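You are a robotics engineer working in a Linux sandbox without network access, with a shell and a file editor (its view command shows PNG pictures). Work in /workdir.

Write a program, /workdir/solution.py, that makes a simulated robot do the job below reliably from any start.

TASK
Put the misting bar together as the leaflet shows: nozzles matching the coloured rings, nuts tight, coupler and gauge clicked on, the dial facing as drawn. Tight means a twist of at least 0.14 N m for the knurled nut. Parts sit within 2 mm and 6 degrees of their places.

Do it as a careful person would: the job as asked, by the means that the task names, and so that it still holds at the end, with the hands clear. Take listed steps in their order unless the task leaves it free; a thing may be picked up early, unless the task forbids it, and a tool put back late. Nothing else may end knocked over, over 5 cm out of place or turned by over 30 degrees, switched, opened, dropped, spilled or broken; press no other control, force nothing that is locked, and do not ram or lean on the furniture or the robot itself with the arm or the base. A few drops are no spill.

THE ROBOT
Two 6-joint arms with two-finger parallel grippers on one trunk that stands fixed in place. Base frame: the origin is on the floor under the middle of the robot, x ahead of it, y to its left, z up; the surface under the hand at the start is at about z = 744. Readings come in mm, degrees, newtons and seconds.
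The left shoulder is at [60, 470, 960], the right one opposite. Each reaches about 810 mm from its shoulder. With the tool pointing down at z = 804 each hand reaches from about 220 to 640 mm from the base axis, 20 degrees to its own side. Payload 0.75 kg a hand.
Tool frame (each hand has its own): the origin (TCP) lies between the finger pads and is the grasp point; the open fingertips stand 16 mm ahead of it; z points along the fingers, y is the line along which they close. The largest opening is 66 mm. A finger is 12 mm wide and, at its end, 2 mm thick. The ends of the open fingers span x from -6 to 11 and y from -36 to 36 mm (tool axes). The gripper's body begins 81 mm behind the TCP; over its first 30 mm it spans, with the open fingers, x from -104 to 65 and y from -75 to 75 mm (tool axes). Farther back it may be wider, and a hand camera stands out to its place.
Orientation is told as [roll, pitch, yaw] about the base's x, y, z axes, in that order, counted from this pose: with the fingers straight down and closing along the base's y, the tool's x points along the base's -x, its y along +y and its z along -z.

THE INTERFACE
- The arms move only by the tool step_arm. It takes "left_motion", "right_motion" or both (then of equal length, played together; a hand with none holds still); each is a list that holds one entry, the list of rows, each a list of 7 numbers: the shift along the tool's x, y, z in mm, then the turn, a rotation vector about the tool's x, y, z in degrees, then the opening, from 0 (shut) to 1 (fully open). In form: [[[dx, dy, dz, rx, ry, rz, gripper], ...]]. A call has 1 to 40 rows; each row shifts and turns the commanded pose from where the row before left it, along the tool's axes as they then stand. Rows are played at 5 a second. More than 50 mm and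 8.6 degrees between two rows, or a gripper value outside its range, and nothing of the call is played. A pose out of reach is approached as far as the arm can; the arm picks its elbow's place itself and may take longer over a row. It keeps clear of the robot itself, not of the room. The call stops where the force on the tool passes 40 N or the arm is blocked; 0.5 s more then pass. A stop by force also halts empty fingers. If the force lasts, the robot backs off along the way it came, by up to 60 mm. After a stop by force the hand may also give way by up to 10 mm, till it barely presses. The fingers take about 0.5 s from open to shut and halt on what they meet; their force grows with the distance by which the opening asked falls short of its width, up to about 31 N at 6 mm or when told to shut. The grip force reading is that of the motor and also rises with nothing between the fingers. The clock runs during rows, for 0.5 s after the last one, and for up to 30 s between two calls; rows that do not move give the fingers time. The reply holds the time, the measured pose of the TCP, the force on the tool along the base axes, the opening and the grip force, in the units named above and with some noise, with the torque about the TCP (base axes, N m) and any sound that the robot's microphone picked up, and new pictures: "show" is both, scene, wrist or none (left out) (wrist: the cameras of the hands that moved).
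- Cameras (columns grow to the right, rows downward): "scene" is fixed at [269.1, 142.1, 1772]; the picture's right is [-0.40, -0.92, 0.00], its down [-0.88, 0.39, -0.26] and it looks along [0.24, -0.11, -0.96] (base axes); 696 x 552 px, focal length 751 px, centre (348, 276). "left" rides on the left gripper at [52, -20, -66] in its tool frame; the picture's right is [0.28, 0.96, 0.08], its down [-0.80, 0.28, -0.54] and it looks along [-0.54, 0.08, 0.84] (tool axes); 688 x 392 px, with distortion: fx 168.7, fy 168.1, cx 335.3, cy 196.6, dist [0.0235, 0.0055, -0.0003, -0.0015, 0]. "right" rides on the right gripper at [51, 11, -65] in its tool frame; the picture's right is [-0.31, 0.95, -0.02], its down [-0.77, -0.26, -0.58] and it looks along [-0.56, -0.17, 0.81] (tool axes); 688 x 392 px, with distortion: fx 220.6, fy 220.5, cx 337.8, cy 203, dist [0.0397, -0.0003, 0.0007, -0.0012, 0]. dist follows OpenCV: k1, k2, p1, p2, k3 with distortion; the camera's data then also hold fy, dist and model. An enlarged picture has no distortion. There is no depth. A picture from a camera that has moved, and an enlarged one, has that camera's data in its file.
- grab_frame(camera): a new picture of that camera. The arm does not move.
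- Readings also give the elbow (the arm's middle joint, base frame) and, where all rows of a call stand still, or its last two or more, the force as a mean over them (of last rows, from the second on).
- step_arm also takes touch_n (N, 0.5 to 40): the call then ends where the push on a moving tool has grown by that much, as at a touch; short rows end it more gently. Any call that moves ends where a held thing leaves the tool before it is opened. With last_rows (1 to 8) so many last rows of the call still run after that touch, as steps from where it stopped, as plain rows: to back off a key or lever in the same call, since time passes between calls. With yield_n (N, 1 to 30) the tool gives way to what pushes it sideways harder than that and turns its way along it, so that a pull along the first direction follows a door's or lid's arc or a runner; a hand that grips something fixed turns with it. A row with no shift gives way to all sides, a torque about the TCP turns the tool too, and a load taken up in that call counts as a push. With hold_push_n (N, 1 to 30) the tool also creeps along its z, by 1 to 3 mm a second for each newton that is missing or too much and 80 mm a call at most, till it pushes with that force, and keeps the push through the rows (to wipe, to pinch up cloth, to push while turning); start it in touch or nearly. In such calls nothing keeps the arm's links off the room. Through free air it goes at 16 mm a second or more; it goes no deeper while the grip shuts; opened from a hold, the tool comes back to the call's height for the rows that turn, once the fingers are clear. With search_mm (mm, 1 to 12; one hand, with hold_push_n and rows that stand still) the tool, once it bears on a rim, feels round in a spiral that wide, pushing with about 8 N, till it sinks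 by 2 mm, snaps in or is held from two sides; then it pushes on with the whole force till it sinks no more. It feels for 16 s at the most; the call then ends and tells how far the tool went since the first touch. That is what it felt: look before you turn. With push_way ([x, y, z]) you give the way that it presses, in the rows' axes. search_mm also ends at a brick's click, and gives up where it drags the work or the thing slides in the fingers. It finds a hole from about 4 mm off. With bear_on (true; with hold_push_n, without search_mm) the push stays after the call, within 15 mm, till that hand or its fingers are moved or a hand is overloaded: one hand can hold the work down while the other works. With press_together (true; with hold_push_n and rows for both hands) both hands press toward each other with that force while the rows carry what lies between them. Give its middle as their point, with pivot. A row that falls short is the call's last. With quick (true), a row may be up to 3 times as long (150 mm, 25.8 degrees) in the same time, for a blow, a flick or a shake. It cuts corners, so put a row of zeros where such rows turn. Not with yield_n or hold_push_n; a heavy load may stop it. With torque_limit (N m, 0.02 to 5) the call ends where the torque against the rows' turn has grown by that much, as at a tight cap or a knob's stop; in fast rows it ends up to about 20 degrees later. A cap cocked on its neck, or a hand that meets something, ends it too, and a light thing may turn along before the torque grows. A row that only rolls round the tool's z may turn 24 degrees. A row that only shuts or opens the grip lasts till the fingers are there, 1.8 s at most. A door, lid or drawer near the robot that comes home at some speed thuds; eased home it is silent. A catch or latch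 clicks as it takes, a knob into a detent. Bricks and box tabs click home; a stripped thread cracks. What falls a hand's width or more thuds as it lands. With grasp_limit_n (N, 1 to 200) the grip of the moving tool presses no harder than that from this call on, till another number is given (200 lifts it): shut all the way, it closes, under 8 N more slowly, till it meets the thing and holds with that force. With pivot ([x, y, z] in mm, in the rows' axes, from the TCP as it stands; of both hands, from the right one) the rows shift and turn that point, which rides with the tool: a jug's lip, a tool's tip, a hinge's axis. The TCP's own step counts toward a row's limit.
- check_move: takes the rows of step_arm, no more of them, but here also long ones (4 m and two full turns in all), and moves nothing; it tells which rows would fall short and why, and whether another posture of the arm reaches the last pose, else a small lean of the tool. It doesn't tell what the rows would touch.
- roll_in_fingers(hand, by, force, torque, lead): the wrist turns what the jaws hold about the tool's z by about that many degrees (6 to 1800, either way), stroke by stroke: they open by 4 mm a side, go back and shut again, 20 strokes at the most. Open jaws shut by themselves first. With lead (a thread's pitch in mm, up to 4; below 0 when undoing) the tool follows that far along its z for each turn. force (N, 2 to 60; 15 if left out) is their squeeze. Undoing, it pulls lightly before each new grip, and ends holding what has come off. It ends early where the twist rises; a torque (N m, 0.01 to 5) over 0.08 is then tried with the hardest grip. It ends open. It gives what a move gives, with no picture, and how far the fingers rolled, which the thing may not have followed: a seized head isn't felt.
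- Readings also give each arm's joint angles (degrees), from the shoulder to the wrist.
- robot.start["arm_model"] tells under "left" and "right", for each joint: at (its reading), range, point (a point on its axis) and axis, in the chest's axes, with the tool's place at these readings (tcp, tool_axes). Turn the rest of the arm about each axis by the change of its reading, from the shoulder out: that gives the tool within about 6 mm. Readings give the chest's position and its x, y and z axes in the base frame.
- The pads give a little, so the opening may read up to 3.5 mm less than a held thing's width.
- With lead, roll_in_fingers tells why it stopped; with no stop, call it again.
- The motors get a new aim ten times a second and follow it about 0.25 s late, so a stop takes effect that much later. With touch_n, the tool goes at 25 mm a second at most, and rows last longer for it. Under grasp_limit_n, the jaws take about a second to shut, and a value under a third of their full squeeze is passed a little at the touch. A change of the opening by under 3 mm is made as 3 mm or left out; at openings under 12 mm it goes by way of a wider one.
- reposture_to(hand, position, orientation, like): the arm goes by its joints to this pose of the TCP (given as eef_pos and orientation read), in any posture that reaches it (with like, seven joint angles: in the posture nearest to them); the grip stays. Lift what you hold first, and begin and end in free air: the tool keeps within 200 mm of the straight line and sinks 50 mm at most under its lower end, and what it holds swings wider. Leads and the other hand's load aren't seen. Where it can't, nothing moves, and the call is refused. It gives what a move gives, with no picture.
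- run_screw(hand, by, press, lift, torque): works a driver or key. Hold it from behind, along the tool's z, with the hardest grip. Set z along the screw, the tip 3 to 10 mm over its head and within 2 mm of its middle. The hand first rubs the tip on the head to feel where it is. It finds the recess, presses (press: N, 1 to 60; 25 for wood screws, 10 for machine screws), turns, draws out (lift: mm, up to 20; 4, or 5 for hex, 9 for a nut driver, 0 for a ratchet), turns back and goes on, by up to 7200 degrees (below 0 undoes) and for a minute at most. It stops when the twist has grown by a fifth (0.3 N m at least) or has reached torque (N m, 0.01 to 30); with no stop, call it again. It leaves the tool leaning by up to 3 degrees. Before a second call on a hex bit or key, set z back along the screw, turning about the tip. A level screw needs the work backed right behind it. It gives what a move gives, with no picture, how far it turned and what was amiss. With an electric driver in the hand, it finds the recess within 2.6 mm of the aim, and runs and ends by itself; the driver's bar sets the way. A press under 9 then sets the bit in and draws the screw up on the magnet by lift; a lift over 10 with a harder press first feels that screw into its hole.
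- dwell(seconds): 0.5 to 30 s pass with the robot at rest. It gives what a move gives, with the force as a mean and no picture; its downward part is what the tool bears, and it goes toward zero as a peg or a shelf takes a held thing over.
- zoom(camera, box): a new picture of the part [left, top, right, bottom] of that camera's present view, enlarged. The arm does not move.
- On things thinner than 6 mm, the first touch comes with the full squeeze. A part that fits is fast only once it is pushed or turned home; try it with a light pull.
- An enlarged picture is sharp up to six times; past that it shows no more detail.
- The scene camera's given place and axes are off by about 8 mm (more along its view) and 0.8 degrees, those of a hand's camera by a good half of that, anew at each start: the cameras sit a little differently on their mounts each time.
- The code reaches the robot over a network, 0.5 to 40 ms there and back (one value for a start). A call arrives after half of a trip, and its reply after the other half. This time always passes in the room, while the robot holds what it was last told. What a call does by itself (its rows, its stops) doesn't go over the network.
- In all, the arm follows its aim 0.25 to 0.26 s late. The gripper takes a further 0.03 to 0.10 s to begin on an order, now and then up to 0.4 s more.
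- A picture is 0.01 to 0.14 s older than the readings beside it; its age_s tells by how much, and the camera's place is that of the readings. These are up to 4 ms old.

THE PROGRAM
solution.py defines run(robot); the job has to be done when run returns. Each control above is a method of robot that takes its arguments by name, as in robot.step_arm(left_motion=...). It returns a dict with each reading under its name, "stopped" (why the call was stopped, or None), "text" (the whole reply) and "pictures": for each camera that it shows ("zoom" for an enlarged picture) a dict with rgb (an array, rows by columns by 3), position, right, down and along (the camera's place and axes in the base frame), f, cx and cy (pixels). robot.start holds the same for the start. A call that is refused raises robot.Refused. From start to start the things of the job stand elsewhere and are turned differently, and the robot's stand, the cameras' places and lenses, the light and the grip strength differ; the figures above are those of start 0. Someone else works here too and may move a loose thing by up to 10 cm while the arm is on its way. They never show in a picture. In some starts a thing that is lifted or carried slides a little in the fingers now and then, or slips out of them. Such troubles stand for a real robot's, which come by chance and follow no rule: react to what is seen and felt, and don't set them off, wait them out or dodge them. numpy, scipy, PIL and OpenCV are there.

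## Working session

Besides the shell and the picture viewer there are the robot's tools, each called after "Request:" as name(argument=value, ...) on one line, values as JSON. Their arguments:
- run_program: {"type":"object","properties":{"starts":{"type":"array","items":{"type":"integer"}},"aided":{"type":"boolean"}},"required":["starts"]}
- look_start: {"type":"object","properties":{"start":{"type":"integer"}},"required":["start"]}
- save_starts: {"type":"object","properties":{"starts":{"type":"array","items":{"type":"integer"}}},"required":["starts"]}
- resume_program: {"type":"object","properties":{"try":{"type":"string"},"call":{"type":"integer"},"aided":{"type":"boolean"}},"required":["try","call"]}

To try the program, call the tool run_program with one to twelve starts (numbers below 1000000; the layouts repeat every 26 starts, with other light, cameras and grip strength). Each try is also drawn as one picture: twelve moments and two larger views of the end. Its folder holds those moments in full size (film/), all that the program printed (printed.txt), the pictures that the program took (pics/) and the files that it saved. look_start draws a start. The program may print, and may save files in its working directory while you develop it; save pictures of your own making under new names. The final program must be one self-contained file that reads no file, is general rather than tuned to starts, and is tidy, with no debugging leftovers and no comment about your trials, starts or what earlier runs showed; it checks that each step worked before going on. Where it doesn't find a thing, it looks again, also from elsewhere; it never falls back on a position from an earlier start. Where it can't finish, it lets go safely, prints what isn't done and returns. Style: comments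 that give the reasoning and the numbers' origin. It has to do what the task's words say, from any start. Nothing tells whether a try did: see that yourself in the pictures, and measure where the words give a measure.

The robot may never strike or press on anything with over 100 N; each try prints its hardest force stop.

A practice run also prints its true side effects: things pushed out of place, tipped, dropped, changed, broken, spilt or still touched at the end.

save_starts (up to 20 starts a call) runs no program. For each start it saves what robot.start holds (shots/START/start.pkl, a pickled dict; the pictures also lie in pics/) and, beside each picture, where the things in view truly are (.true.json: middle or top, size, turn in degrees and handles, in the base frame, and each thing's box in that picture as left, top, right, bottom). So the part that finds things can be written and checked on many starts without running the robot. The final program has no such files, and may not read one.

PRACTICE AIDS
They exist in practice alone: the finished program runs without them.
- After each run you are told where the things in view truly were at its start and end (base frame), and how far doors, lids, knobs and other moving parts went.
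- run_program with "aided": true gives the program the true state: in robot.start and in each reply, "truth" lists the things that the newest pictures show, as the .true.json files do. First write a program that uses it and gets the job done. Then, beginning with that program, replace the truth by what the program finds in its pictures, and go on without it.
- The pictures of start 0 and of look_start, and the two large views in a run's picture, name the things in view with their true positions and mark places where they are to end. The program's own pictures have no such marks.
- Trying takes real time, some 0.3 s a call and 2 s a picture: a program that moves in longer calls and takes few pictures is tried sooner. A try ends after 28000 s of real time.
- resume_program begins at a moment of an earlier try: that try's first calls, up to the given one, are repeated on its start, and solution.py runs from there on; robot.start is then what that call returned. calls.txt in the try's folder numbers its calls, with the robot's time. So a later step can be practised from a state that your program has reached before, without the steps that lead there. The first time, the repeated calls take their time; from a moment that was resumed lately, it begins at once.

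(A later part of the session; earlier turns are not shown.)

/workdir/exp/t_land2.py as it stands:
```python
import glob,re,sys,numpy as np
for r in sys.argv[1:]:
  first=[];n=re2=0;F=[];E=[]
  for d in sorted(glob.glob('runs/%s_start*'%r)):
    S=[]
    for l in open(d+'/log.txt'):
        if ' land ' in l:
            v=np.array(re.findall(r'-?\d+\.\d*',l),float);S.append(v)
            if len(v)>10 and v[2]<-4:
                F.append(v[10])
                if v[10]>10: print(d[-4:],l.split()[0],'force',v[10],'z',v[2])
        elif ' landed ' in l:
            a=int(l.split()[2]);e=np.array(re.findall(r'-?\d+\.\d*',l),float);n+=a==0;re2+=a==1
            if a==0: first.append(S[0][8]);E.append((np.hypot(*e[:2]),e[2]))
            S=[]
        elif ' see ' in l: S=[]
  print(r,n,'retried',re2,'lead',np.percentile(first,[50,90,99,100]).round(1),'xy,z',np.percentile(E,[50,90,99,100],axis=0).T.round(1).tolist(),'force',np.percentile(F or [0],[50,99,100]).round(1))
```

Request:
run_program(starts=[2022,2023,2024,2025,2026,2027,2028,2029,2030,2031,2032,2033])

```text
start 2022: the program ran to its end; ended at 2161 s after 1045 calls; force stops 0; side effects: none; picture: runs/070_start2022/film.png
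truly, at the start (base frame, mm): misting bar middle [522.0, -7.0, 772.0], turned -82.0 degrees; strainer middle [417.0, -38.0, 758.0], turned 10.0 degrees; red nozzle middle [308.0, -6.0, 749.0], turned 89.0 degrees; strainer middle [246.0, 290.0, 758.0], turned -58.0 degrees; yellow nozzle middle [426.0, 53.0, 749.0], turned 63.0 degrees; strainer middle [662.0, 275.0, 758.0], turned -40.0 degrees; green nozzle middle [308.0, 47.0, 749.0], turned 72.0 degrees; strainer middle [531.0, 298.0, 758.0], turned 45.0 degrees; green nozzle middle [315.0, -65.0, 749.0], turned 16.0 degrees; strainer middle [272.0, 191.0, 758.0], turned -90.0 degrees; yellow nozzle middle [631.0, -50.0, 749.0], turned 11.0 degrees; knurled nut middle [383.0, -210.0, 751.0], turned -14.0 degrees; knurled nut middle [427.0, -402.0, 751.0], turned 108.0 degrees; knurled nut middle [300.0, -263.0, 751.0], turned 82.0 degrees; knurled nut middle [304.0, 124.0, 751.0], turned 29.0 degrees; knurled nut middle [406.0, -326.0, 751.0], turned -8.0 degrees
truly, at the end (base frame, mm): misting bar middle [513.0, -16.0, 772.0], turned -94.0 degrees; red nozzle middle [522.0, 104.0, 822.0], turned 21.0 degrees; yellow nozzle middle [517.0, 44.0, 822.0], turned 4.0 degrees; green nozzle middle [508.0, -75.0, 822.0], turned 102.0 degrees; green nozzle middle [513.0, -16.0, 822.0], turned 31.0 degrees; yellow nozzle middle [504.0, -135.0, 822.0], turned -73.0 degrees; knurled nut middle [518.0, 44.0, 809.0], turned 41.0 degrees; knurled nut middle [513.0, -16.0, 809.0], turned 101.0 degrees; knurled nut middle [504.0, -135.0, 809.0], turned -23.0 degrees; knurled nut middle [522.0, 104.0, 809.0], turned -66.0 degrees; knurled nut middle [509.0, -75.0, 809.0], turned -43.0 degrees; hose coupler middle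 [527.0, 172.0, 809.0], turned 71.0 degrees; pressure gauge middle [499.0, -203.0, 820.0], turned -94.0 degrees
The misting bar is assembled.

start 2023: the program ran to its end; ended at 3299 s after 1637 calls; force stops 13, the hardest at 45 N; side effects: none; picture: runs/070_start2023/film.png
truly, at the start (base frame, mm): misting bar middle [533.0, 31.0, 767.0], turned -90.0 degrees; strainer middle [333.0, 232.0, 754.0], turned -135.0 degrees; red nozzle middle [371.0, -309.0, 745.0], turned -114.0 degrees; strainer middle [329.0, 119.0, 754.0], turned 13.0 degrees; yellow nozzle middle [382.0, -406.0, 745.0], turned 134.0 degrees; strainer middle [477.0, 323.0, 754.0], turned -11.0 degrees; green nozzle middle [341.0, 196.0, 745.0], turned -104.0 degrees; strainer middle [604.0, 79.0, 754.0], turned 85.0 degrees; green nozzle middle [385.0, -53.0, 745.0], turned -171.0 degrees; strainer middle [443.0, 326.0, 754.0], turned 154.0 degrees; yellow nozzle middle [614.0, -169.0, 745.0], turned 137.0 degrees; knurled nut middle [401.0, -361.0, 746.0], turned 54.0 degrees; knurled nut middle [444.0, 15.0, 746.0], turned -92.0 degrees; knurled nut middle [368.0, -269.0, 746.0], turned 13.0 degrees; knurled nut middle [329.0, -237.0, 746.0], turned -14.0 degrees; knurled nut middle [536.0, -233.0, 746.0], turned -32.0 degrees
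truly, at the end (base frame, mm): misting bar middle [517.0, 26.0, 767.0], turned -94.0 degrees; green nozzle middle [517.0, 27.0, 818.0], turned 143.0 degrees; green nozzle middle [513.0, -33.0, 818.0], turned -110.0 degrees; yellow nozzle middle [508.0, -93.0, 818.0], turned 131.0 degrees; knurled nut middle [508.0, -94.0, 804.0], turned 3.0 degrees; knurled nut middle [526.0, 146.0, 804.0], turned -136.0 degrees; knurled nut middle [517.0, 26.0, 804.0], turned -53.0 degrees; knurled nut middle [513.0, -34.0, 804.0], turned -84.0 degrees; knurled nut middle [521.0, 86.0, 804.0], turned -25.0 degrees; hose coupler middle [531.0, 214.0, 804.0], turned 53.0 degrees; pressure gauge middle [694.0, -306.0, 747.0], turned -78.0 degrees; strainer holder middle [408.0, 189.0, 745.0], turned -94.0 degrees
Stopped: the coupler step didn't succeed after many tries.
Not done: coupler at -188 mm is loose, gauge at 188 mm is missing.

start 2024: the program ran to its end; ended at 1991 s after 963 calls; force stops 0; side effects: none; picture: runs/070_start2024/film.png
truly, at the start (base frame, mm): misting bar middle [486.0, 125.0, 781.0], turned -88.0 degrees; strainer middle [307.0, -83.0, 767.0], turned -31.0 degrees; red nozzle middle [403.0, -18.0, 758.0], turned -78.0 degrees; strainer middle [584.0, 98.0, 767.0], turned -97.0 degrees; yellow nozzle middle [343.0, -245.0, 758.0], turned -86.0 degrees; strainer middle [241.0, 282.0, 767.0], turned 61.0 degrees; green nozzle middle [342.0, 96.0, 758.0], turned -178.0 degrees; strainer middle [269.0, 103.0, 767.0], turned 102.0 degrees; green nozzle middle [440.0, -188.0, 758.0], turned -118.0 degrees; strainer middle [410.0, 174.0, 767.0], turned -44.0 degrees; yellow nozzle middle [281.0, 60.0, 758.0], turned 43.0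 degrees; knurled nut middle [652.0, -297.0, 760.0], turned 12.0 degrees; knurled nut middle [405.0, -136.0, 760.0], turned -77.0 degrees; knurled nut middle [409.0, -299.0, 760.0], turned 122.0 degrees; knurled nut middle [419.0, -90.0, 760.0], turned -48.0 degrees; knurled nut middle [579.0, -166.0, 760.0], turned 153.0 degrees
truly, at the end (base frame, mm): misting bar middle [473.0, 129.0, 781.0], turned -89.0 degrees; red nozzle middle [471.0, 249.0, 831.0], turned -101.0 degrees; yellow nozzle middle [474.0, 10.0, 831.0], turned -135.0 degrees; green nozzle middle [473.0, 129.0, 831.0], turned 28.0 degrees; green nozzle middle [474.0, 70.0, 831.0], turned -158.0 degrees; yellow nozzle middle [472.0, 189.0, 831.0], turned -41.0 degrees; knurled nut middle [474.0, 9.0, 818.0], turned 72.0 degrees; knurled nut middle [471.0, 249.0, 818.0], turned -115.0 degrees; knurled nut middle [472.0, 189.0, 818.0], turned -2.0 degrees; knurled nut middle [473.0, 129.0, 818.0], turned -60.0 degrees; knurled nut middle [473.0, 69.0, 818.0], turned -148.0 degrees; hose coupler middle [470.0, 317.0, 818.0], turned 104.0 degrees; pressure gauge middle [475.0, -59.0, 829.0], turned -89.0 degrees; strainer holder middle [330.0, 233.0, 759.0], turned -84.0 degrees
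The misting bar is assembled.

start 2025: the program ran to its end; ended at 770 s after 427 calls; force stops 0; side effects: none; picture: runs/070_start2025/film.png
truly, at the start (base frame, mm): misting bar middle [547.0, 345.0, 766.0], turned -89.0 degrees; strainer middle [703.0, 559.0, 753.0], turned 37.0 degrees; red nozzle middle [412.0, 80.0, 744.0], turned -24.0 degrees; strainer middle [377.0, 634.0, 753.0], turned -131.0 degrees; yellow nozzle middle [305.0, 157.0, 744.0], turned -53.0 degrees; strainer middle [464.0, 456.0, 753.0], turned -159.0 degrees; green nozzle middle [398.0, 360.0, 744.0], turned -26.0 degrees; strainer middle [628.0, 275.0, 753.0], turned 180.0 degrees; green nozzle middle [297.0, 580.0, 744.0], turned -50.0 degrees; strainer middle [452.0, 278.0, 753.0], turned -10.0 degrees; yellow nozzle middle [400.0, 149.0, 744.0], turned 72.0 degrees; knurled nut middle [304.0, 379.0, 745.0], turned 107.0 degrees; knurled nut middle [425.0, 28.0, 745.0], turned 178.0 degrees; knurled nut middle [701.0, 19.0, 745.0], turned -171.0 degrees; knurled nut middle [347.0, 239.0, 745.0], turned 115.0 degrees; knurled nut middle [536.0, 40.0, 745.0], turned -22.0 degrees
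truly, at the end (base frame, mm): misting bar middle [535.0, 348.0, 766.0], turned -89.0 degrees; strainer middle [537.0, 229.0, 795.0], turned -62.0 degrees; red nozzle middle [533.0, 468.0, 817.0], turned -114.0 degrees; yellow nozzle middle [534.0, 408.0, 817.0], turned -157.0 degrees; green nozzle middle [535.0, 348.0, 817.0], turned -124.0 degrees; green nozzle middle [536.0, 288.0, 817.0], turned -138.0 degrees; yellow nozzle middle [537.0, 229.0, 817.0], turned -13.0 degrees; knurled nut middle [534.0, 468.0, 809.0], turned 38.0 degrees; knurled nut middle [535.0, 348.0, 809.0], turned 129.0 degrees; knurled nut middle [701.0, 19.0, 745.0], turned -171.0 degrees; knurled nut middle [534.0, 408.0, 809.0], turned 28.0 degrees; knurled nut middle [536.0, 288.0, 809.0], turned -47.0 degrees; hose coupler middle [675.0, 334.0, 747.0], turned 112.0 degrees; pressure gauge middle [676.0, 193.0, 746.0], turned 93.0 degrees; strainer holder middle [420.0, 526.0, 744.0], turned -106.0 degrees; clementine middle [494.0, -595.0, 764.0], turned -96.0 degrees
Stopped: a nut is out of reach.
Not done: nut at -120 mm is loose, nut at -60 mm is loose, nut at 0 mm is loose, nut at 60 mm is loose, nut at 120 mm is missing, coupler at -188 mm is missing, gauge at 188 mm is missing.

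start 2026: the program ran to its end; ended at 2066 s after 1005 calls; force stops 0; side effects: none; picture: runs/070_start2026/film.png
truly, at the start (base frame, mm): misting bar middle [576.0, 168.0, 772.0], turned 91.0 degrees; strainer middle [414.0, 93.0, 759.0], turned -133.0 degrees; red nozzle middle [419.0, -120.0, 750.0], turned 93.0 degrees; strainer middle [520.0, 390.0, 759.0], turned -129.0 degrees; yellow nozzle middle [463.0, -67.0, 750.0], turned -133.0 degrees; strainer middle [432.0, 450.0, 759.0], turned -180.0 degrees; green nozzle middle [335.0, 132.0, 750.0], turned -42.0 degrees; strainer middle [416.0, 419.0, 759.0], turned -137.0 degrees; green nozzle middle [389.0, 144.0, 750.0], turned 26.0 degrees; strainer middle [326.0, 192.0, 759.0], turned -146.0 degrees; yellow nozzle middle [406.0, -241.0, 750.0], turned 147.0 degrees; knurled nut middle [477.0, 11.0, 751.0], turned -145.0 degrees; knurled nut middle [410.0, 10.0, 751.0], turned -119.0 degrees; knurled nut middle [464.0, -308.0, 751.0], turned 70.0 degrees; knurled nut middle [311.0, 410.0, 751.0], turned 137.0 degrees; knurled nut middle [486.0, -211.0, 751.0], turned 34.0 degrees
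truly, at the end (base frame, mm): misting bar middle [544.0, 192.0, 772.0], turned 94.0 degrees; red nozzle middle [550.0, 73.0, 823.0], turned 94.0 degrees; yellow nozzle middle [547.0, 132.0, 823.0], turned -146.0 degrees; green nozzle middle [539.0, 252.0, 823.0], turned -97.0 degrees; green nozzle middle [543.0, 192.0, 823.0], turned 1.0 degrees; yellow nozzle middle [536.0, 311.0, 823.0], turned 122.0 degrees; knurled nut middle [544.0, 192.0, 809.0], turned -150.0 degrees; knurled nut middle [540.0, 252.0, 809.0], turned -93.0 degrees; knurled nut middle [547.0, 132.0, 809.0], turned 84.0 degrees; knurled nut middle [536.0, 312.0, 809.0], turned -110.0 degrees; knurled nut middle [551.0, 73.0, 809.0], turned 90.0 degrees; hose coupler middle [556.0, 5.0, 810.0], turned 166.0 degrees; pressure gauge middle [532.0, 380.0, 821.0], turned 93.0 degrees; strainer holder middle [457.0, 244.0, 750.0], turned -86.0 degrees
The misting bar is assembled.

start 2027: the program ran to its end; ended at 2180 s after 1070 calls; force stops 0; side effects: none; picture: runs/070_start2027/film.png
truly, at the start (base frame, mm): misting bar middle [525.0, 39.0, 772.0], turned -95.0 degrees; strainer middle [477.0, 300.0, 758.0], turned -19.0 degrees; red nozzle middle [617.0, 26.0, 749.0], turned 134.0 degrees; strainer middle [446.0, 197.0, 758.0], turned -108.0 degrees; yellow nozzle middle [296.0, -191.0, 749.0], turned 97.0 degrees; strainer middle [389.0, -86.0, 758.0], turned -96.0 degrees; green nozzle middle [303.0, 232.0, 749.0], turned -59.0 degrees; strainer middle [599.0, 300.0, 758.0], turned -42.0 degrees; green nozzle middle [357.0, -406.0, 749.0], turned -43.0 degrees; strainer middle [410.0, -171.0, 758.0], turned 153.0 degrees; yellow nozzle middle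 [319.0, -250.0, 749.0], turned 140.0 degrees; knurled nut middle [405.0, 24.0, 751.0], turned 173.0 degrees; knurled nut middle [306.0, 310.0, 751.0], turned 139.0 degrees; knurled nut middle [356.0, -115.0, 751.0], turned 138.0 degrees; knurled nut middle [448.0, -243.0, 751.0], turned -73.0 degrees; knurled nut middle [426.0, -70.0, 751.0], turned 173.0 degrees
truly, at the end (base frame, mm): misting bar middle [487.0, 51.0, 772.0], turned -101.0 degrees; red nozzle middle [464.0, -67.0, 822.0], turned 93.0 degrees; yellow nozzle middle [509.0, 168.0, 822.0], turned 76.0 degrees; green nozzle middle [498.0, 109.0, 822.0], turned -119.0 degrees; green nozzle middle [487.0, 50.0, 822.0], turned -87.0 degrees; yellow nozzle middle [476.0, -8.0, 822.0], turned 39.0 degrees; knurled nut middle [499.0, 110.0, 809.0], turned 82.0 degrees; knurled nut middle [510.0, 168.0, 809.0], turned -113.0 degrees; knurled nut middle [476.0, -8.0, 809.0], turned -175.0 degrees; knurled nut middle [465.0, -67.0, 809.0], turned -28.0 degrees; knurled nut middle [487.0, 51.0, 809.0], turned 142.0 degrees; hose coupler middle [451.0, -134.0, 809.0], turned 176.0 degrees; pressure gauge middle [554.0, -209.0, 752.0], turned 100.0 degrees; strainer holder middle [392.0, 185.0, 750.0], turned -92.0 degrees
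Stopped: the coupler step didn't succeed after many tries.
Not done: coupler at -188 mm is loose, gauge at 188 mm is missing.

start 2028: the program ran to its end; ended at 2041 s after 952 calls; force stops 0; side effects: none; picture: runs/070_start2028/film.png
truly, at the start (base frame, mm): misting bar middle [484.0, -5.0, 770.0], turned -95.0 degrees; strainer middle [353.0, 374.0, 756.0], turned -83.0 degrees; red nozzle middle [325.0, 15.0, 747.0], turned 150.0 degrees; strainer middle [533.0, 295.0, 756.0], turned 46.0 degrees; yellow nozzle middle [533.0, -284.0, 747.0], turned -91.0 degrees; strainer middle [560.0, 11.0, 756.0], turned 168.0 degrees; green nozzle middle [280.0, 203.0, 747.0], turned 146.0 degrees; strainer middle [268.0, 79.0, 756.0], turned -40.0 degrees; green nozzle middle [552.0, -132.0, 747.0], turned -84.0 degrees; strainer middle [367.0, -26.0, 756.0], turned 142.0 degrees; yellow nozzle middle [267.0, 7.0, 747.0], turned -11.0 degrees; knurled nut middle [259.0, -120.0, 749.0], turned 142.0 degrees; knurled nut middle [352.0, -149.0, 749.0], turned 23.0 degrees; knurled nut middle [393.0, -357.0, 749.0], turned -175.0 degrees; knurled nut middle [315.0, -297.0, 749.0], turned -49.0 degrees; knurled nut middle [431.0, 240.0, 749.0], turned 136.0 degrees
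truly, at the end (base frame, mm): misting bar middle [480.0, -10.0, 770.0], turned -96.0 degrees; red nozzle middle [493.0, 109.0, 820.0], turned 84.0 degrees; yellow nozzle middle [467.0, -128.0, 820.0], turned 151.0 degrees; green nozzle middle [479.0, -10.0, 820.0], turned -112.0 degrees; green nozzle middle [473.0, -69.0, 820.0], turned -160.0 degrees; yellow nozzle middle [486.0, 50.0, 820.0], turned -89.0 degrees; knurled nut middle [487.0, 50.0, 807.0], turned 170.0 degrees; knurled nut middle [473.0, -69.0, 807.0], turned 76.0 degrees; knurled nut middle [467.0, -129.0, 807.0], turned 101.0 degrees; knurled nut middle [480.0, -10.0, 807.0], turned -119.0 degrees; knurled nut middle [493.0, 110.0, 807.0], turned -122.0 degrees; hose coupler middle [501.0, 177.0, 807.0], turned 99.0 degrees; pressure gauge middle [459.0, -197.0, 818.0], turned -96.0 degrees; strainer holder middle [354.0, 162.0, 748.0], turned -94.0 degrees
The misting bar is assembled.

start 2029: the program ran to its end; ended at 2169 s after 1118 calls; force stops 0; side effects: none; picture: runs/070_start2029/film.png
truly, at the start (base frame, mm): misting bar middle [521.0, 30.0, 769.0], turned -91.0 degrees; strainer middle [319.0, 237.0, 755.0], turned 176.0 degrees; red nozzle middle [607.0, 95.0, 746.0], turned 19.0 degrees; strainer middle [409.0, -73.0, 755.0], turned 21.0 degrees; yellow nozzle middle [297.0, 113.0, 746.0], turned -135.0 degrees; strainer middle [621.0, 193.0, 755.0], turned -19.0 degrees; green nozzle middle [412.0, -332.0, 746.0], turned 21.0 degrees; strainer middle [589.0, -112.0, 755.0], turned 92.0 degrees; green nozzle middle [397.0, 3.0, 746.0], turned 47.0 degrees; strainer middle [516.0, 334.0, 755.0], turned 86.0 degrees; yellow nozzle middle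 [374.0, -148.0, 746.0], turned 151.0 degrees; knurled nut middle [574.0, 346.0, 747.0], turned 176.0 degrees; knurled nut middle [608.0, -149.0, 747.0], turned 157.0 degrees; knurled nut middle [330.0, -141.0, 747.0], turned 108.0 degrees; knurled nut middle [629.0, -193.0, 747.0], turned 33.0 degrees; knurled nut middle [337.0, 17.0, 747.0], turned -113.0 degrees
truly, at the end (base frame, mm): misting bar middle [519.0, 30.0, 769.0], turned -94.0 degrees; red nozzle middle [526.0, 149.0, 819.0], turned -16.0 degrees; yellow nozzle middle [522.0, 89.0, 819.0], turned 153.0 degrees; green nozzle middle [515.0, -30.0, 819.0], turned -11.0 degrees; green nozzle middle [519.0, 29.0, 819.0], turned -17.0 degrees; yellow nozzle middle [511.0, -90.0, 819.0], turned 165.0 degrees; knurled nut middle [523.0, 89.0, 806.0], turned 108.0 degrees; knurled nut middle [512.0, -90.0, 805.0], turned -173.0 degrees; knurled nut middle [519.0, 30.0, 806.0], turned 113.0 degrees; knurled nut middle [515.0, -30.0, 805.0], turned 20.0 degrees; knurled nut middle [527.0, 149.0, 806.0], turned -10.0 degrees; hose coupler middle [531.0, 217.0, 806.0], turned 122.0 degrees; pressure gauge middle [507.0, -158.0, 817.0], turned -94.0 degrees; strainer holder middle [384.0, 181.0, 747.0], turned -91.0 degrees
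The misting bar is assembled.

start 2030: the program ran to its end; ended at 2001 s after 981 calls; force stops 0; side effects: none; picture: runs/070_start2030/film.png
truly, at the start (base frame, mm): misting bar middle [557.0, -164.0, 775.0], turned -86.0 degrees; strainer middle [625.0, 21.0, 762.0], turned 61.0 degrees; red nozzle middle [469.0, -533.0, 753.0], turned -116.0 degrees; strainer middle [462.0, -129.0, 762.0], turned -94.0 degrees; yellow nozzle middle [321.0, -60.0, 753.0], turned -106.0 degrees; strainer middle [462.0, -216.0, 762.0], turned -177.0 degrees; green nozzle middle [722.0, -348.0, 753.0], turned -23.0 degrees; strainer middle [341.0, -157.0, 762.0], turned 35.0 degrees; green nozzle middle [477.0, -171.0, 753.0], turned -157.0 degrees; strainer middle [349.0, -106.0, 762.0], turned 9.0 degrees; yellow nozzle middle [488.0, -460.0, 753.0], turned -37.0 degrees; knurled nut middle [398.0, -402.0, 754.0], turned 143.0 degrees; knurled nut middle [388.0, -217.0, 754.0], turned 21.0 degrees; knurled nut middle [651.0, -206.0, 754.0], turned -122.0 degrees; knurled nut middle [485.0, -348.0, 754.0], turned 11.0 degrees; knurled nut middle [322.0, -349.0, 754.0], turned 38.0 degrees
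truly, at the end (base frame, mm): misting bar middle [559.0, -167.0, 775.0], turned -92.0 degrees; red nozzle middle [562.0, -48.0, 826.0], turned -119.0 degrees; yellow nozzle middle [556.0, -287.0, 826.0], turned 166.0 degrees; green nozzle middle [559.0, -167.0, 826.0], turned -61.0 degrees; green nozzle middle [557.0, -227.0, 826.0], turned 180.0 degrees; yellow nozzle middle [560.0, -108.0, 826.0], turned -59.0 degrees; knurled nut middle [563.0, -47.0, 812.0], turned 115.0 degrees; knurled nut middle [556.0, -287.0, 812.0], turned -61.0 degrees; knurled nut middle [561.0, -107.0, 812.0], turned -61.0 degrees; knurled nut middle [559.0, -167.0, 812.0], turned -104.0 degrees; knurled nut middle [558.0, -227.0, 812.0], turned -81.0 degrees; hose coupler middle [565.0, 21.0, 812.0], turned 167.0 degrees; pressure gauge middle [554.0, -355.0, 824.0], turned -91.0 degrees
The misting bar is assembled.

start 2031: the program ran to its end; ended at 2056 s after 980 calls; force stops 0; side effects: none; picture: runs/070_start2031/film.png
truly, at the start (base frame, mm): misting bar middle [488.0, 32.0, 780.0], turned -101.0 degrees; strainer middle [504.0, 403.0, 766.0], turned -138.0 degrees; red nozzle middle [610.0, -326.0, 757.0], turned 64.0 degrees; strainer middle [389.0, -161.0, 766.0], turned 14.0 degrees; yellow nozzle middle [298.0, 55.0, 757.0], turned 169.0 degrees; strainer middle [592.0, 144.0, 766.0], turned -129.0 degrees; green nozzle middle [268.0, 20.0, 757.0], turned 4.0 degrees; strainer middle [569.0, -69.0, 766.0], turned -141.0 degrees; green nozzle middle [294.0, 213.0, 757.0], turned 82.0 degrees; strainer middle [297.0, -93.0, 766.0], turned 96.0 degrees; yellow nozzle middle [400.0, -299.0, 757.0], turned 118.0 degrees; knurled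 nut middle [412.0, 53.0, 759.0], turned 57.0 degrees; knurled nut middle [488.0, -377.0, 759.0], turned -164.0 degrees; knurled nut middle [317.0, -355.0, 759.0], turned -149.0 degrees; knurled nut middle [515.0, -274.0, 759.0], turned -161.0 degrees; knurled nut middle [306.0, -21.0, 759.0], turned 72.0 degrees
truly, at the end (base frame, mm): misting bar middle [483.0, 29.0, 780.0], turned -109.0 degrees; red nozzle middle [522.0, 142.0, 830.0], turned 26.0 degrees; yellow nozzle middle [503.0, 85.0, 830.0], turned 127.0 degrees; green nozzle middle [463.0, -27.0, 830.0], turned -50.0 degrees; green nozzle middle [484.0, 29.0, 830.0], turned 0.0 degrees; yellow nozzle middle [443.0, -84.0, 830.0], turned 104.0 degrees; knurled nut middle [523.0, 142.0, 817.0], turned 148.0 degrees; knurled nut middle [443.0, -84.0, 817.0], turned -174.0 degrees; knurled nut middle [463.0, -28.0, 817.0], turned 145.0 degrees; knurled nut middle [483.0, 29.0, 817.0], turned -146.0 degrees; knurled nut middle [503.0, 86.0, 817.0], turned -9.0 degrees; hose coupler middle [546.0, 206.0, 817.0], turned -89.0 degrees; pressure gauge middle [421.0, -148.0, 828.0], turned -110.0 degrees; strainer holder middle [349.0, 195.0, 758.0], turned -101.0 degrees
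The misting bar is assembled.

start 2032: the program ran to its end; ended at 2261 s after 1125 calls; force stops 0; side effects: none; picture: runs/070_start2032/film.png
truly, at the start (base frame, mm): misting bar middle [530.0, -32.0, 778.0], turned -91.0 degrees; strainer middle [444.0, -81.0, 765.0], turned 97.0 degrees; red nozzle middle [503.0, -343.0, 756.0], turned 63.0 degrees; strainer middle [437.0, 241.0, 765.0], turned -63.0 degrees; yellow nozzle middle [376.0, -95.0, 756.0], turned 174.0 degrees; strainer middle [586.0, 197.0, 765.0], turned 161.0 degrees; green nozzle middle [418.0, -196.0, 756.0], turned 143.0 degrees; strainer middle [360.0, 221.0, 765.0], turned 90.0 degrees; green nozzle middle [460.0, 160.0, 756.0], turned 24.0 degrees; strainer middle [289.0, -100.0, 765.0], turned 35.0 degrees; yellow nozzle middle [352.0, 60.0, 756.0], turned -117.0 degrees; knurled nut middle [621.0, -125.0, 757.0], turned -129.0 degrees; knurled nut middle [377.0, -142.0, 757.0], turned 35.0 degrees; knurled nut middle [387.0, -375.0, 757.0], turned -139.0 degrees; knurled nut middle [325.0, -440.0, 757.0], turned 94.0 degrees; knurled nut middle [403.0, -287.0, 757.0], turned 166.0 degrees
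truly, at the end (base frame, mm): misting bar middle [504.0, -43.0, 778.0], turned -92.0 degrees; red nozzle middle [508.0, 77.0, 829.0], turned 25.0 degrees; yellow nozzle middle [501.0, -163.0, 829.0], turned 94.0 degrees; green nozzle middle [502.0, -103.0, 829.0], turned 173.0 degrees; green nozzle middle [504.0, -43.0, 829.0], turned -43.0 degrees; yellow nozzle middle [506.0, 17.0, 829.0], turned -175.0 degrees; knurled nut middle [504.0, -43.0, 815.0], turned -112.0 degrees; knurled nut middle [509.0, 77.0, 815.0], turned 30.0 degrees; knurled nut middle [500.0, -163.0, 815.0], turned -131.0 degrees; knurled nut middle [502.0, -103.0, 815.0], turned -98.0 degrees; knurled nut middle [506.0, 17.0, 815.0], turned -85.0 degrees; hose coupler middle [511.0, 145.0, 815.0], turned 43.0 degrees; pressure gauge middle [498.0, -231.0, 827.0], turned -92.0 degrees
The misting bar is assembled.

start 2033: the program ran to its end; ended at 1880 s after 868 calls; force stops 0; side effects: none; picture: runs/070_start2033/film.png
truly, at the start (base frame, mm): misting bar middle [461.0, -73.0, 773.0], turned -76.0 degrees; strainer middle [262.0, -420.0, 760.0], turned 51.0 degrees; red nozzle middle [385.0, 166.0, 751.0], turned -58.0 degrees; strainer middle [340.0, 318.0, 760.0], turned -128.0 degrees; yellow nozzle middle [563.0, -168.0, 751.0], turned -11.0 degrees; strainer middle [344.0, 266.0, 760.0], turned 20.0 degrees; green nozzle middle [621.0, -358.0, 751.0], turned -124.0 degrees; strainer middle [302.0, -260.0, 760.0], turned 51.0 degrees; green nozzle middle [259.0, 130.0, 751.0], turned 161.0 degrees; strainer middle [549.0, -134.0, 760.0], turned -81.0 degrees; yellow nozzle middle [352.0, -245.0, 751.0], turned -155.0 degrees; knurled nut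 middle [537.0, -442.0, 752.0], turned -165.0 degrees; knurled nut middle [562.0, -307.0, 752.0], turned 147.0 degrees; knurled nut middle [377.0, -160.0, 752.0], turned 128.0 degrees; knurled nut middle [422.0, -370.0, 752.0], turned 63.0 degrees; knurled nut middle [283.0, -113.0, 752.0], turned -71.0 degrees
truly, at the end (base frame, mm): misting bar middle [450.0, -79.0, 773.0], turned -77.0 degrees; red nozzle middle [422.0, 37.0, 824.0], turned 11.0 degrees; yellow nozzle middle [435.0, -21.0, 824.0], turned 46.0 degrees; green nozzle middle [463.0, -137.0, 824.0], turned 99.0 degrees; green nozzle middle [449.0, -79.0, 824.0], turned 31.0 degrees; yellow nozzle middle [477.0, -195.0, 824.0], turned 128.0 degrees; knurled nut middle [463.0, -138.0, 810.0], turned 134.0 degrees; knurled nut middle [477.0, -196.0, 810.0], turned -80.0 degrees; knurled nut middle [436.0, -21.0, 810.0], turned -167.0 degrees; knurled nut middle [450.0, -79.0, 810.0], turned -29.0 degrees; knurled nut middle [422.0, 38.0, 810.0], turned -5.0 degrees; hose coupler middle [407.0, 104.0, 811.0], turned 99.0 degrees; pressure gauge middle [492.0, -262.0, 822.0], turned -77.0 degrees
The misting bar is assembled.
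```

```bash
cd /workdir && python3 tools/summ.py 070 500; python3 exp/t_land2.py 070
```

```text
== 070_start2022 strokes 41 5:0.40 5:0.40 2:0.43 2:0.54 5:0.36
252 ROOM a yellow nozzle is out of reach 7.95 [-17.3 -10.] ; 504 landed 1 [2.7 -2.1 1.5 -0.1 -0.5 0.1] ; 507 landed 2 [2.4 -1.5 1.4 -0.6 -0.4 -0.3] ; 964 snap@18 ; 1018 dial -1.00 167.94 176.10 ; 1037 snap@18
== 070_start2023 strokes 45 4:0.30 2:0.28 2:0.45 2:0.49 2:0.30
17 gone bar [544.3 146.1 736.1] ; 28 gone gauge [744.7 -282.7 747.8] ; 28 gone red nozzle [388.1 -311.7 733.] ; 28 gone green nozzle [388.8 -54.2 733.] ; 28 gone yellow nozzle [404. -409. 733.] ; 28 gone nut [549.8 -227.5 733.] ; 28 gone nut [382.1 -271.9 733.] ; 28 gone nut [420.6 -362.9 733.] ; 28 gone nut [444.4 17.2 733.] ; 42 gone gauge [716.6 -294.1 747.3] ; 42 gone yellow nozzle [597.4 -171.4 733.3] ; 42 gone nut [529.3 -236. 732.2] ; 42 gone nut [424.8 -0.3 732.2] ; 45 slid bar 0.05 0.95
== 070_start2024 strokes 31 3:0.28 4:0.28 4:0.28 2:0.32 2:0.27
54 inserted strainer -60 2.42 ; 108 inserted strainer 0 2.76 ; 159 inserted strainer 120 3.40 ; 309 landed 1 [2. -3.9 -0.7 -0.9 -0.6 0.1] ; 784 landed 1 [0.8 -2.7 1.3 -0.4 -0.5 -0.1] ; 857 snap@22 ; 880 landed 1 [1.7 -2.4 -0.9 -0.8 -0.5 0.] ; 884 landed 2 [2.2 -3. 2.2 -0.9 -0.5 -0.2] ; 935 dial -1.00 189.08 194.30 ; 955 snap@22
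== 070_start2025 strokes 0
13 gone nut [694.5 8.7 737.7] ; 135 inserted strainer 60 2.17 ; 251 inserted green nozzle 60 5.63 ; 403 landed 1 [2.2 -3.5 2.5 -0.6 -0.4 -0.5] ; 426 ROOM a nut is out of reach inf None ; 426 UNFINISHED a nut is out of reach
== 070_start2026 strokes 34 2:0.31 2:0.27 2:0.27 4:0.30 3:0.28
7 gone gauge [606.3 -141.2 756.5] ; 457 ROOM a nut can't be turned 14.77 [-20. 34.6] ; 921 snap@22 ; 978 dial 1.00 37.40 180.45 ; 997 snap@22
== 070_start2027 strokes 37 2:0.28 5:0.34 3:0.31 3:0.28 6:0.42
253 ROOM a red nozzle is out of reach 7.29 [-40. 0.] ; 270 gone red nozzle [614.8 21.4 739.6] ; 277 landed 1 [2.3 -1.6 -1.1 -0.1 -0.5 0.2] ; 415 landed 1 [1.6 -3.9 1. -1.1 -0.4 -0.2] ; 418 landed 2 [0.6 -3.7 -0.6 -1. -0.5 -0.] ; 919 seated True [1.3 0.1 -1.5 -0.5 0.1 0.] ; 926 took bar 12.90 9.92 ; 937 took bar 12.90 9.92 ; 940 gone bar [489.8 46. 739.6] ; 946 took bar 24.80 9.92 ; 953 took bar 24.80 9.92 ; 960 took bar 24.80 9.92 ; 967 took bar 24.10 9.92 ; 974 took bar 24.40 9.92 ; 981 took ba
== 070_start2028 strokes 33 3:0.27 2:0.29 2:0.32 3:0.27 6:0.28
57 inserted strainer 120 2.52 ; 394 seated True [0.7 -0.7 -1.7 0.6 0.5 0.] ; 870 snap@22 ; 926 dial -1.00 173.62 171.32 ; 944 snap@12
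== 070_start2029 strokes 42 3:0.27 3:0.29 3:0.27 2:0.41 2:0.37
397 inserted nut 120 8.41 ; 437 landed 1 [1.2 2.6 0.2 1.1 -0.2 0.5] ; 958 BLOCKED stopped in row 7 (right hand): the held thing left the tool ['advance', 'bring', 'take', 'lift'] ; 1036 snap@22 ; 1091 dial -1.00 152.73 162.33 ; 1110 snap@18
== 070_start2030 strokes 37 5:0.27 2:0.30 3:0.30 2:0.27 3:0.27
18 gone strainer [626.9 24.6 738.9] ; 48 inserted strainer 120 3.09 ; 257 gone nut [387.9 -218.4 742.5] ; 901 snap@22 ; 954 dial -1.00 145.51 153.67 ; 973 snap@18
== 070_start2031 strokes 33 6:0.45 4:0.29 2:0.33 6:0.24 4:0.31
67 landed 1 [1.4 -2.6 1.9 -0.8 -0.1 0.4] ; 224 landed 1 [1.6 3.3 -0.4 0.9 -0.7 0.2] ; 848 gone coupler [628.9 -145.1 759.5] ; 855 landed 1 [3. 1.9 -0.6 0.8 -0.8 -0.1] ; 916 snap@22 ; 951 dial -1.00 148.67 158.20 ; 971 snap@18
== 070_start2032 strokes 45 3:0.31 3:0.28 2:0.44 3:0.30 4:0.60
13 slid bar 0.72 0.89 [-7.2 -2.5 0. 0. 0. -0.7] ; 24 gone gauge [643.7 67.7 755.3] ; 24 gone nut [616.3 27.1 741.2] ; 116 inserted strainer 120 2.02 ; 259 unseated strainer 120 ; 279 reseated strainer 120 ; 792 slid bar 0.81 0.99 [-0.1 -2. 0. 0. 0. -5.8] ; 978 inserted coupler -188 10.96 ; 1027 snap@22 ; 1033 ROOM a gauge is out of reach 14.32 [-20. 0.] ; 1047 LEG gauge [639.7 76.3] left cost 23.8 to [325. -43.4 759.3] lean [40.5 40.6] ; 1097 dial -1.00 184.80 202.78 ; 1117 snap@22
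== 070_start2033 strokes 24 6:0.49 3:0.42 3:0.27 4:0.30 6:0.49
89 slid strainer 0.60 0.74 [-1. -0.3 1.5 1.5 0.4 -0.8] ; 324 landed 1 [2.9 0.7 1.5 0.3 -0.9 -0.] ; 350 gone leaflet [604.8 -128.3 742.4] ; 743 landed 1 [2.8 1.8 -0.8 0.5 -0.4 -0.] ; 747 landed 2 [2.4 2. 0.5 0.4 -0.8 0.1] ; 787 snap@22 ; 841 dial -1.00 204.34 201.05 ; 860 snap@18
2027 945 force 10.7 z -17.2
2027 946 force 20.2 z -17.0
2027 953 force 21.4 z -16.6
2027 960 force 21.4 z -17.0
2027 967 force 21.1 z -17.0
2027 974 force 16.3 z -17.2
2027 980 force 10.3 z -16.8
2027 981 force 22.5 z -17.1
2027 988 force 16.1 z -16.5
2027 995 force 13.3 z -15.7
2027 1002 force 20.3 z -16.6
2027 1009 force 19.4 z -16.1
2027 1016 force 20.0 z -16.5
2027 1023 force 18.6 z -16.2
2027 1030 force 16.9 z -16.2
2027 1038 force 13.2 z -16.8
2027 1044 force 11.1 z -17.0
2027 1045 force 21.8 z -17.0
2027 1052 force 19.6 z -16.6
2027 1059 force 19.8 z -16.9
2027 1066 force 20.0 z -16.8
070 928 retried 66 lead [ 3.7  5.8 10.1 19.7] xy,z [[0.9, 2.4, 3.5, 5.1], [0.2, 1.8, 3.8, 6.2]] force [ 2.5  6.9 22.5]
```

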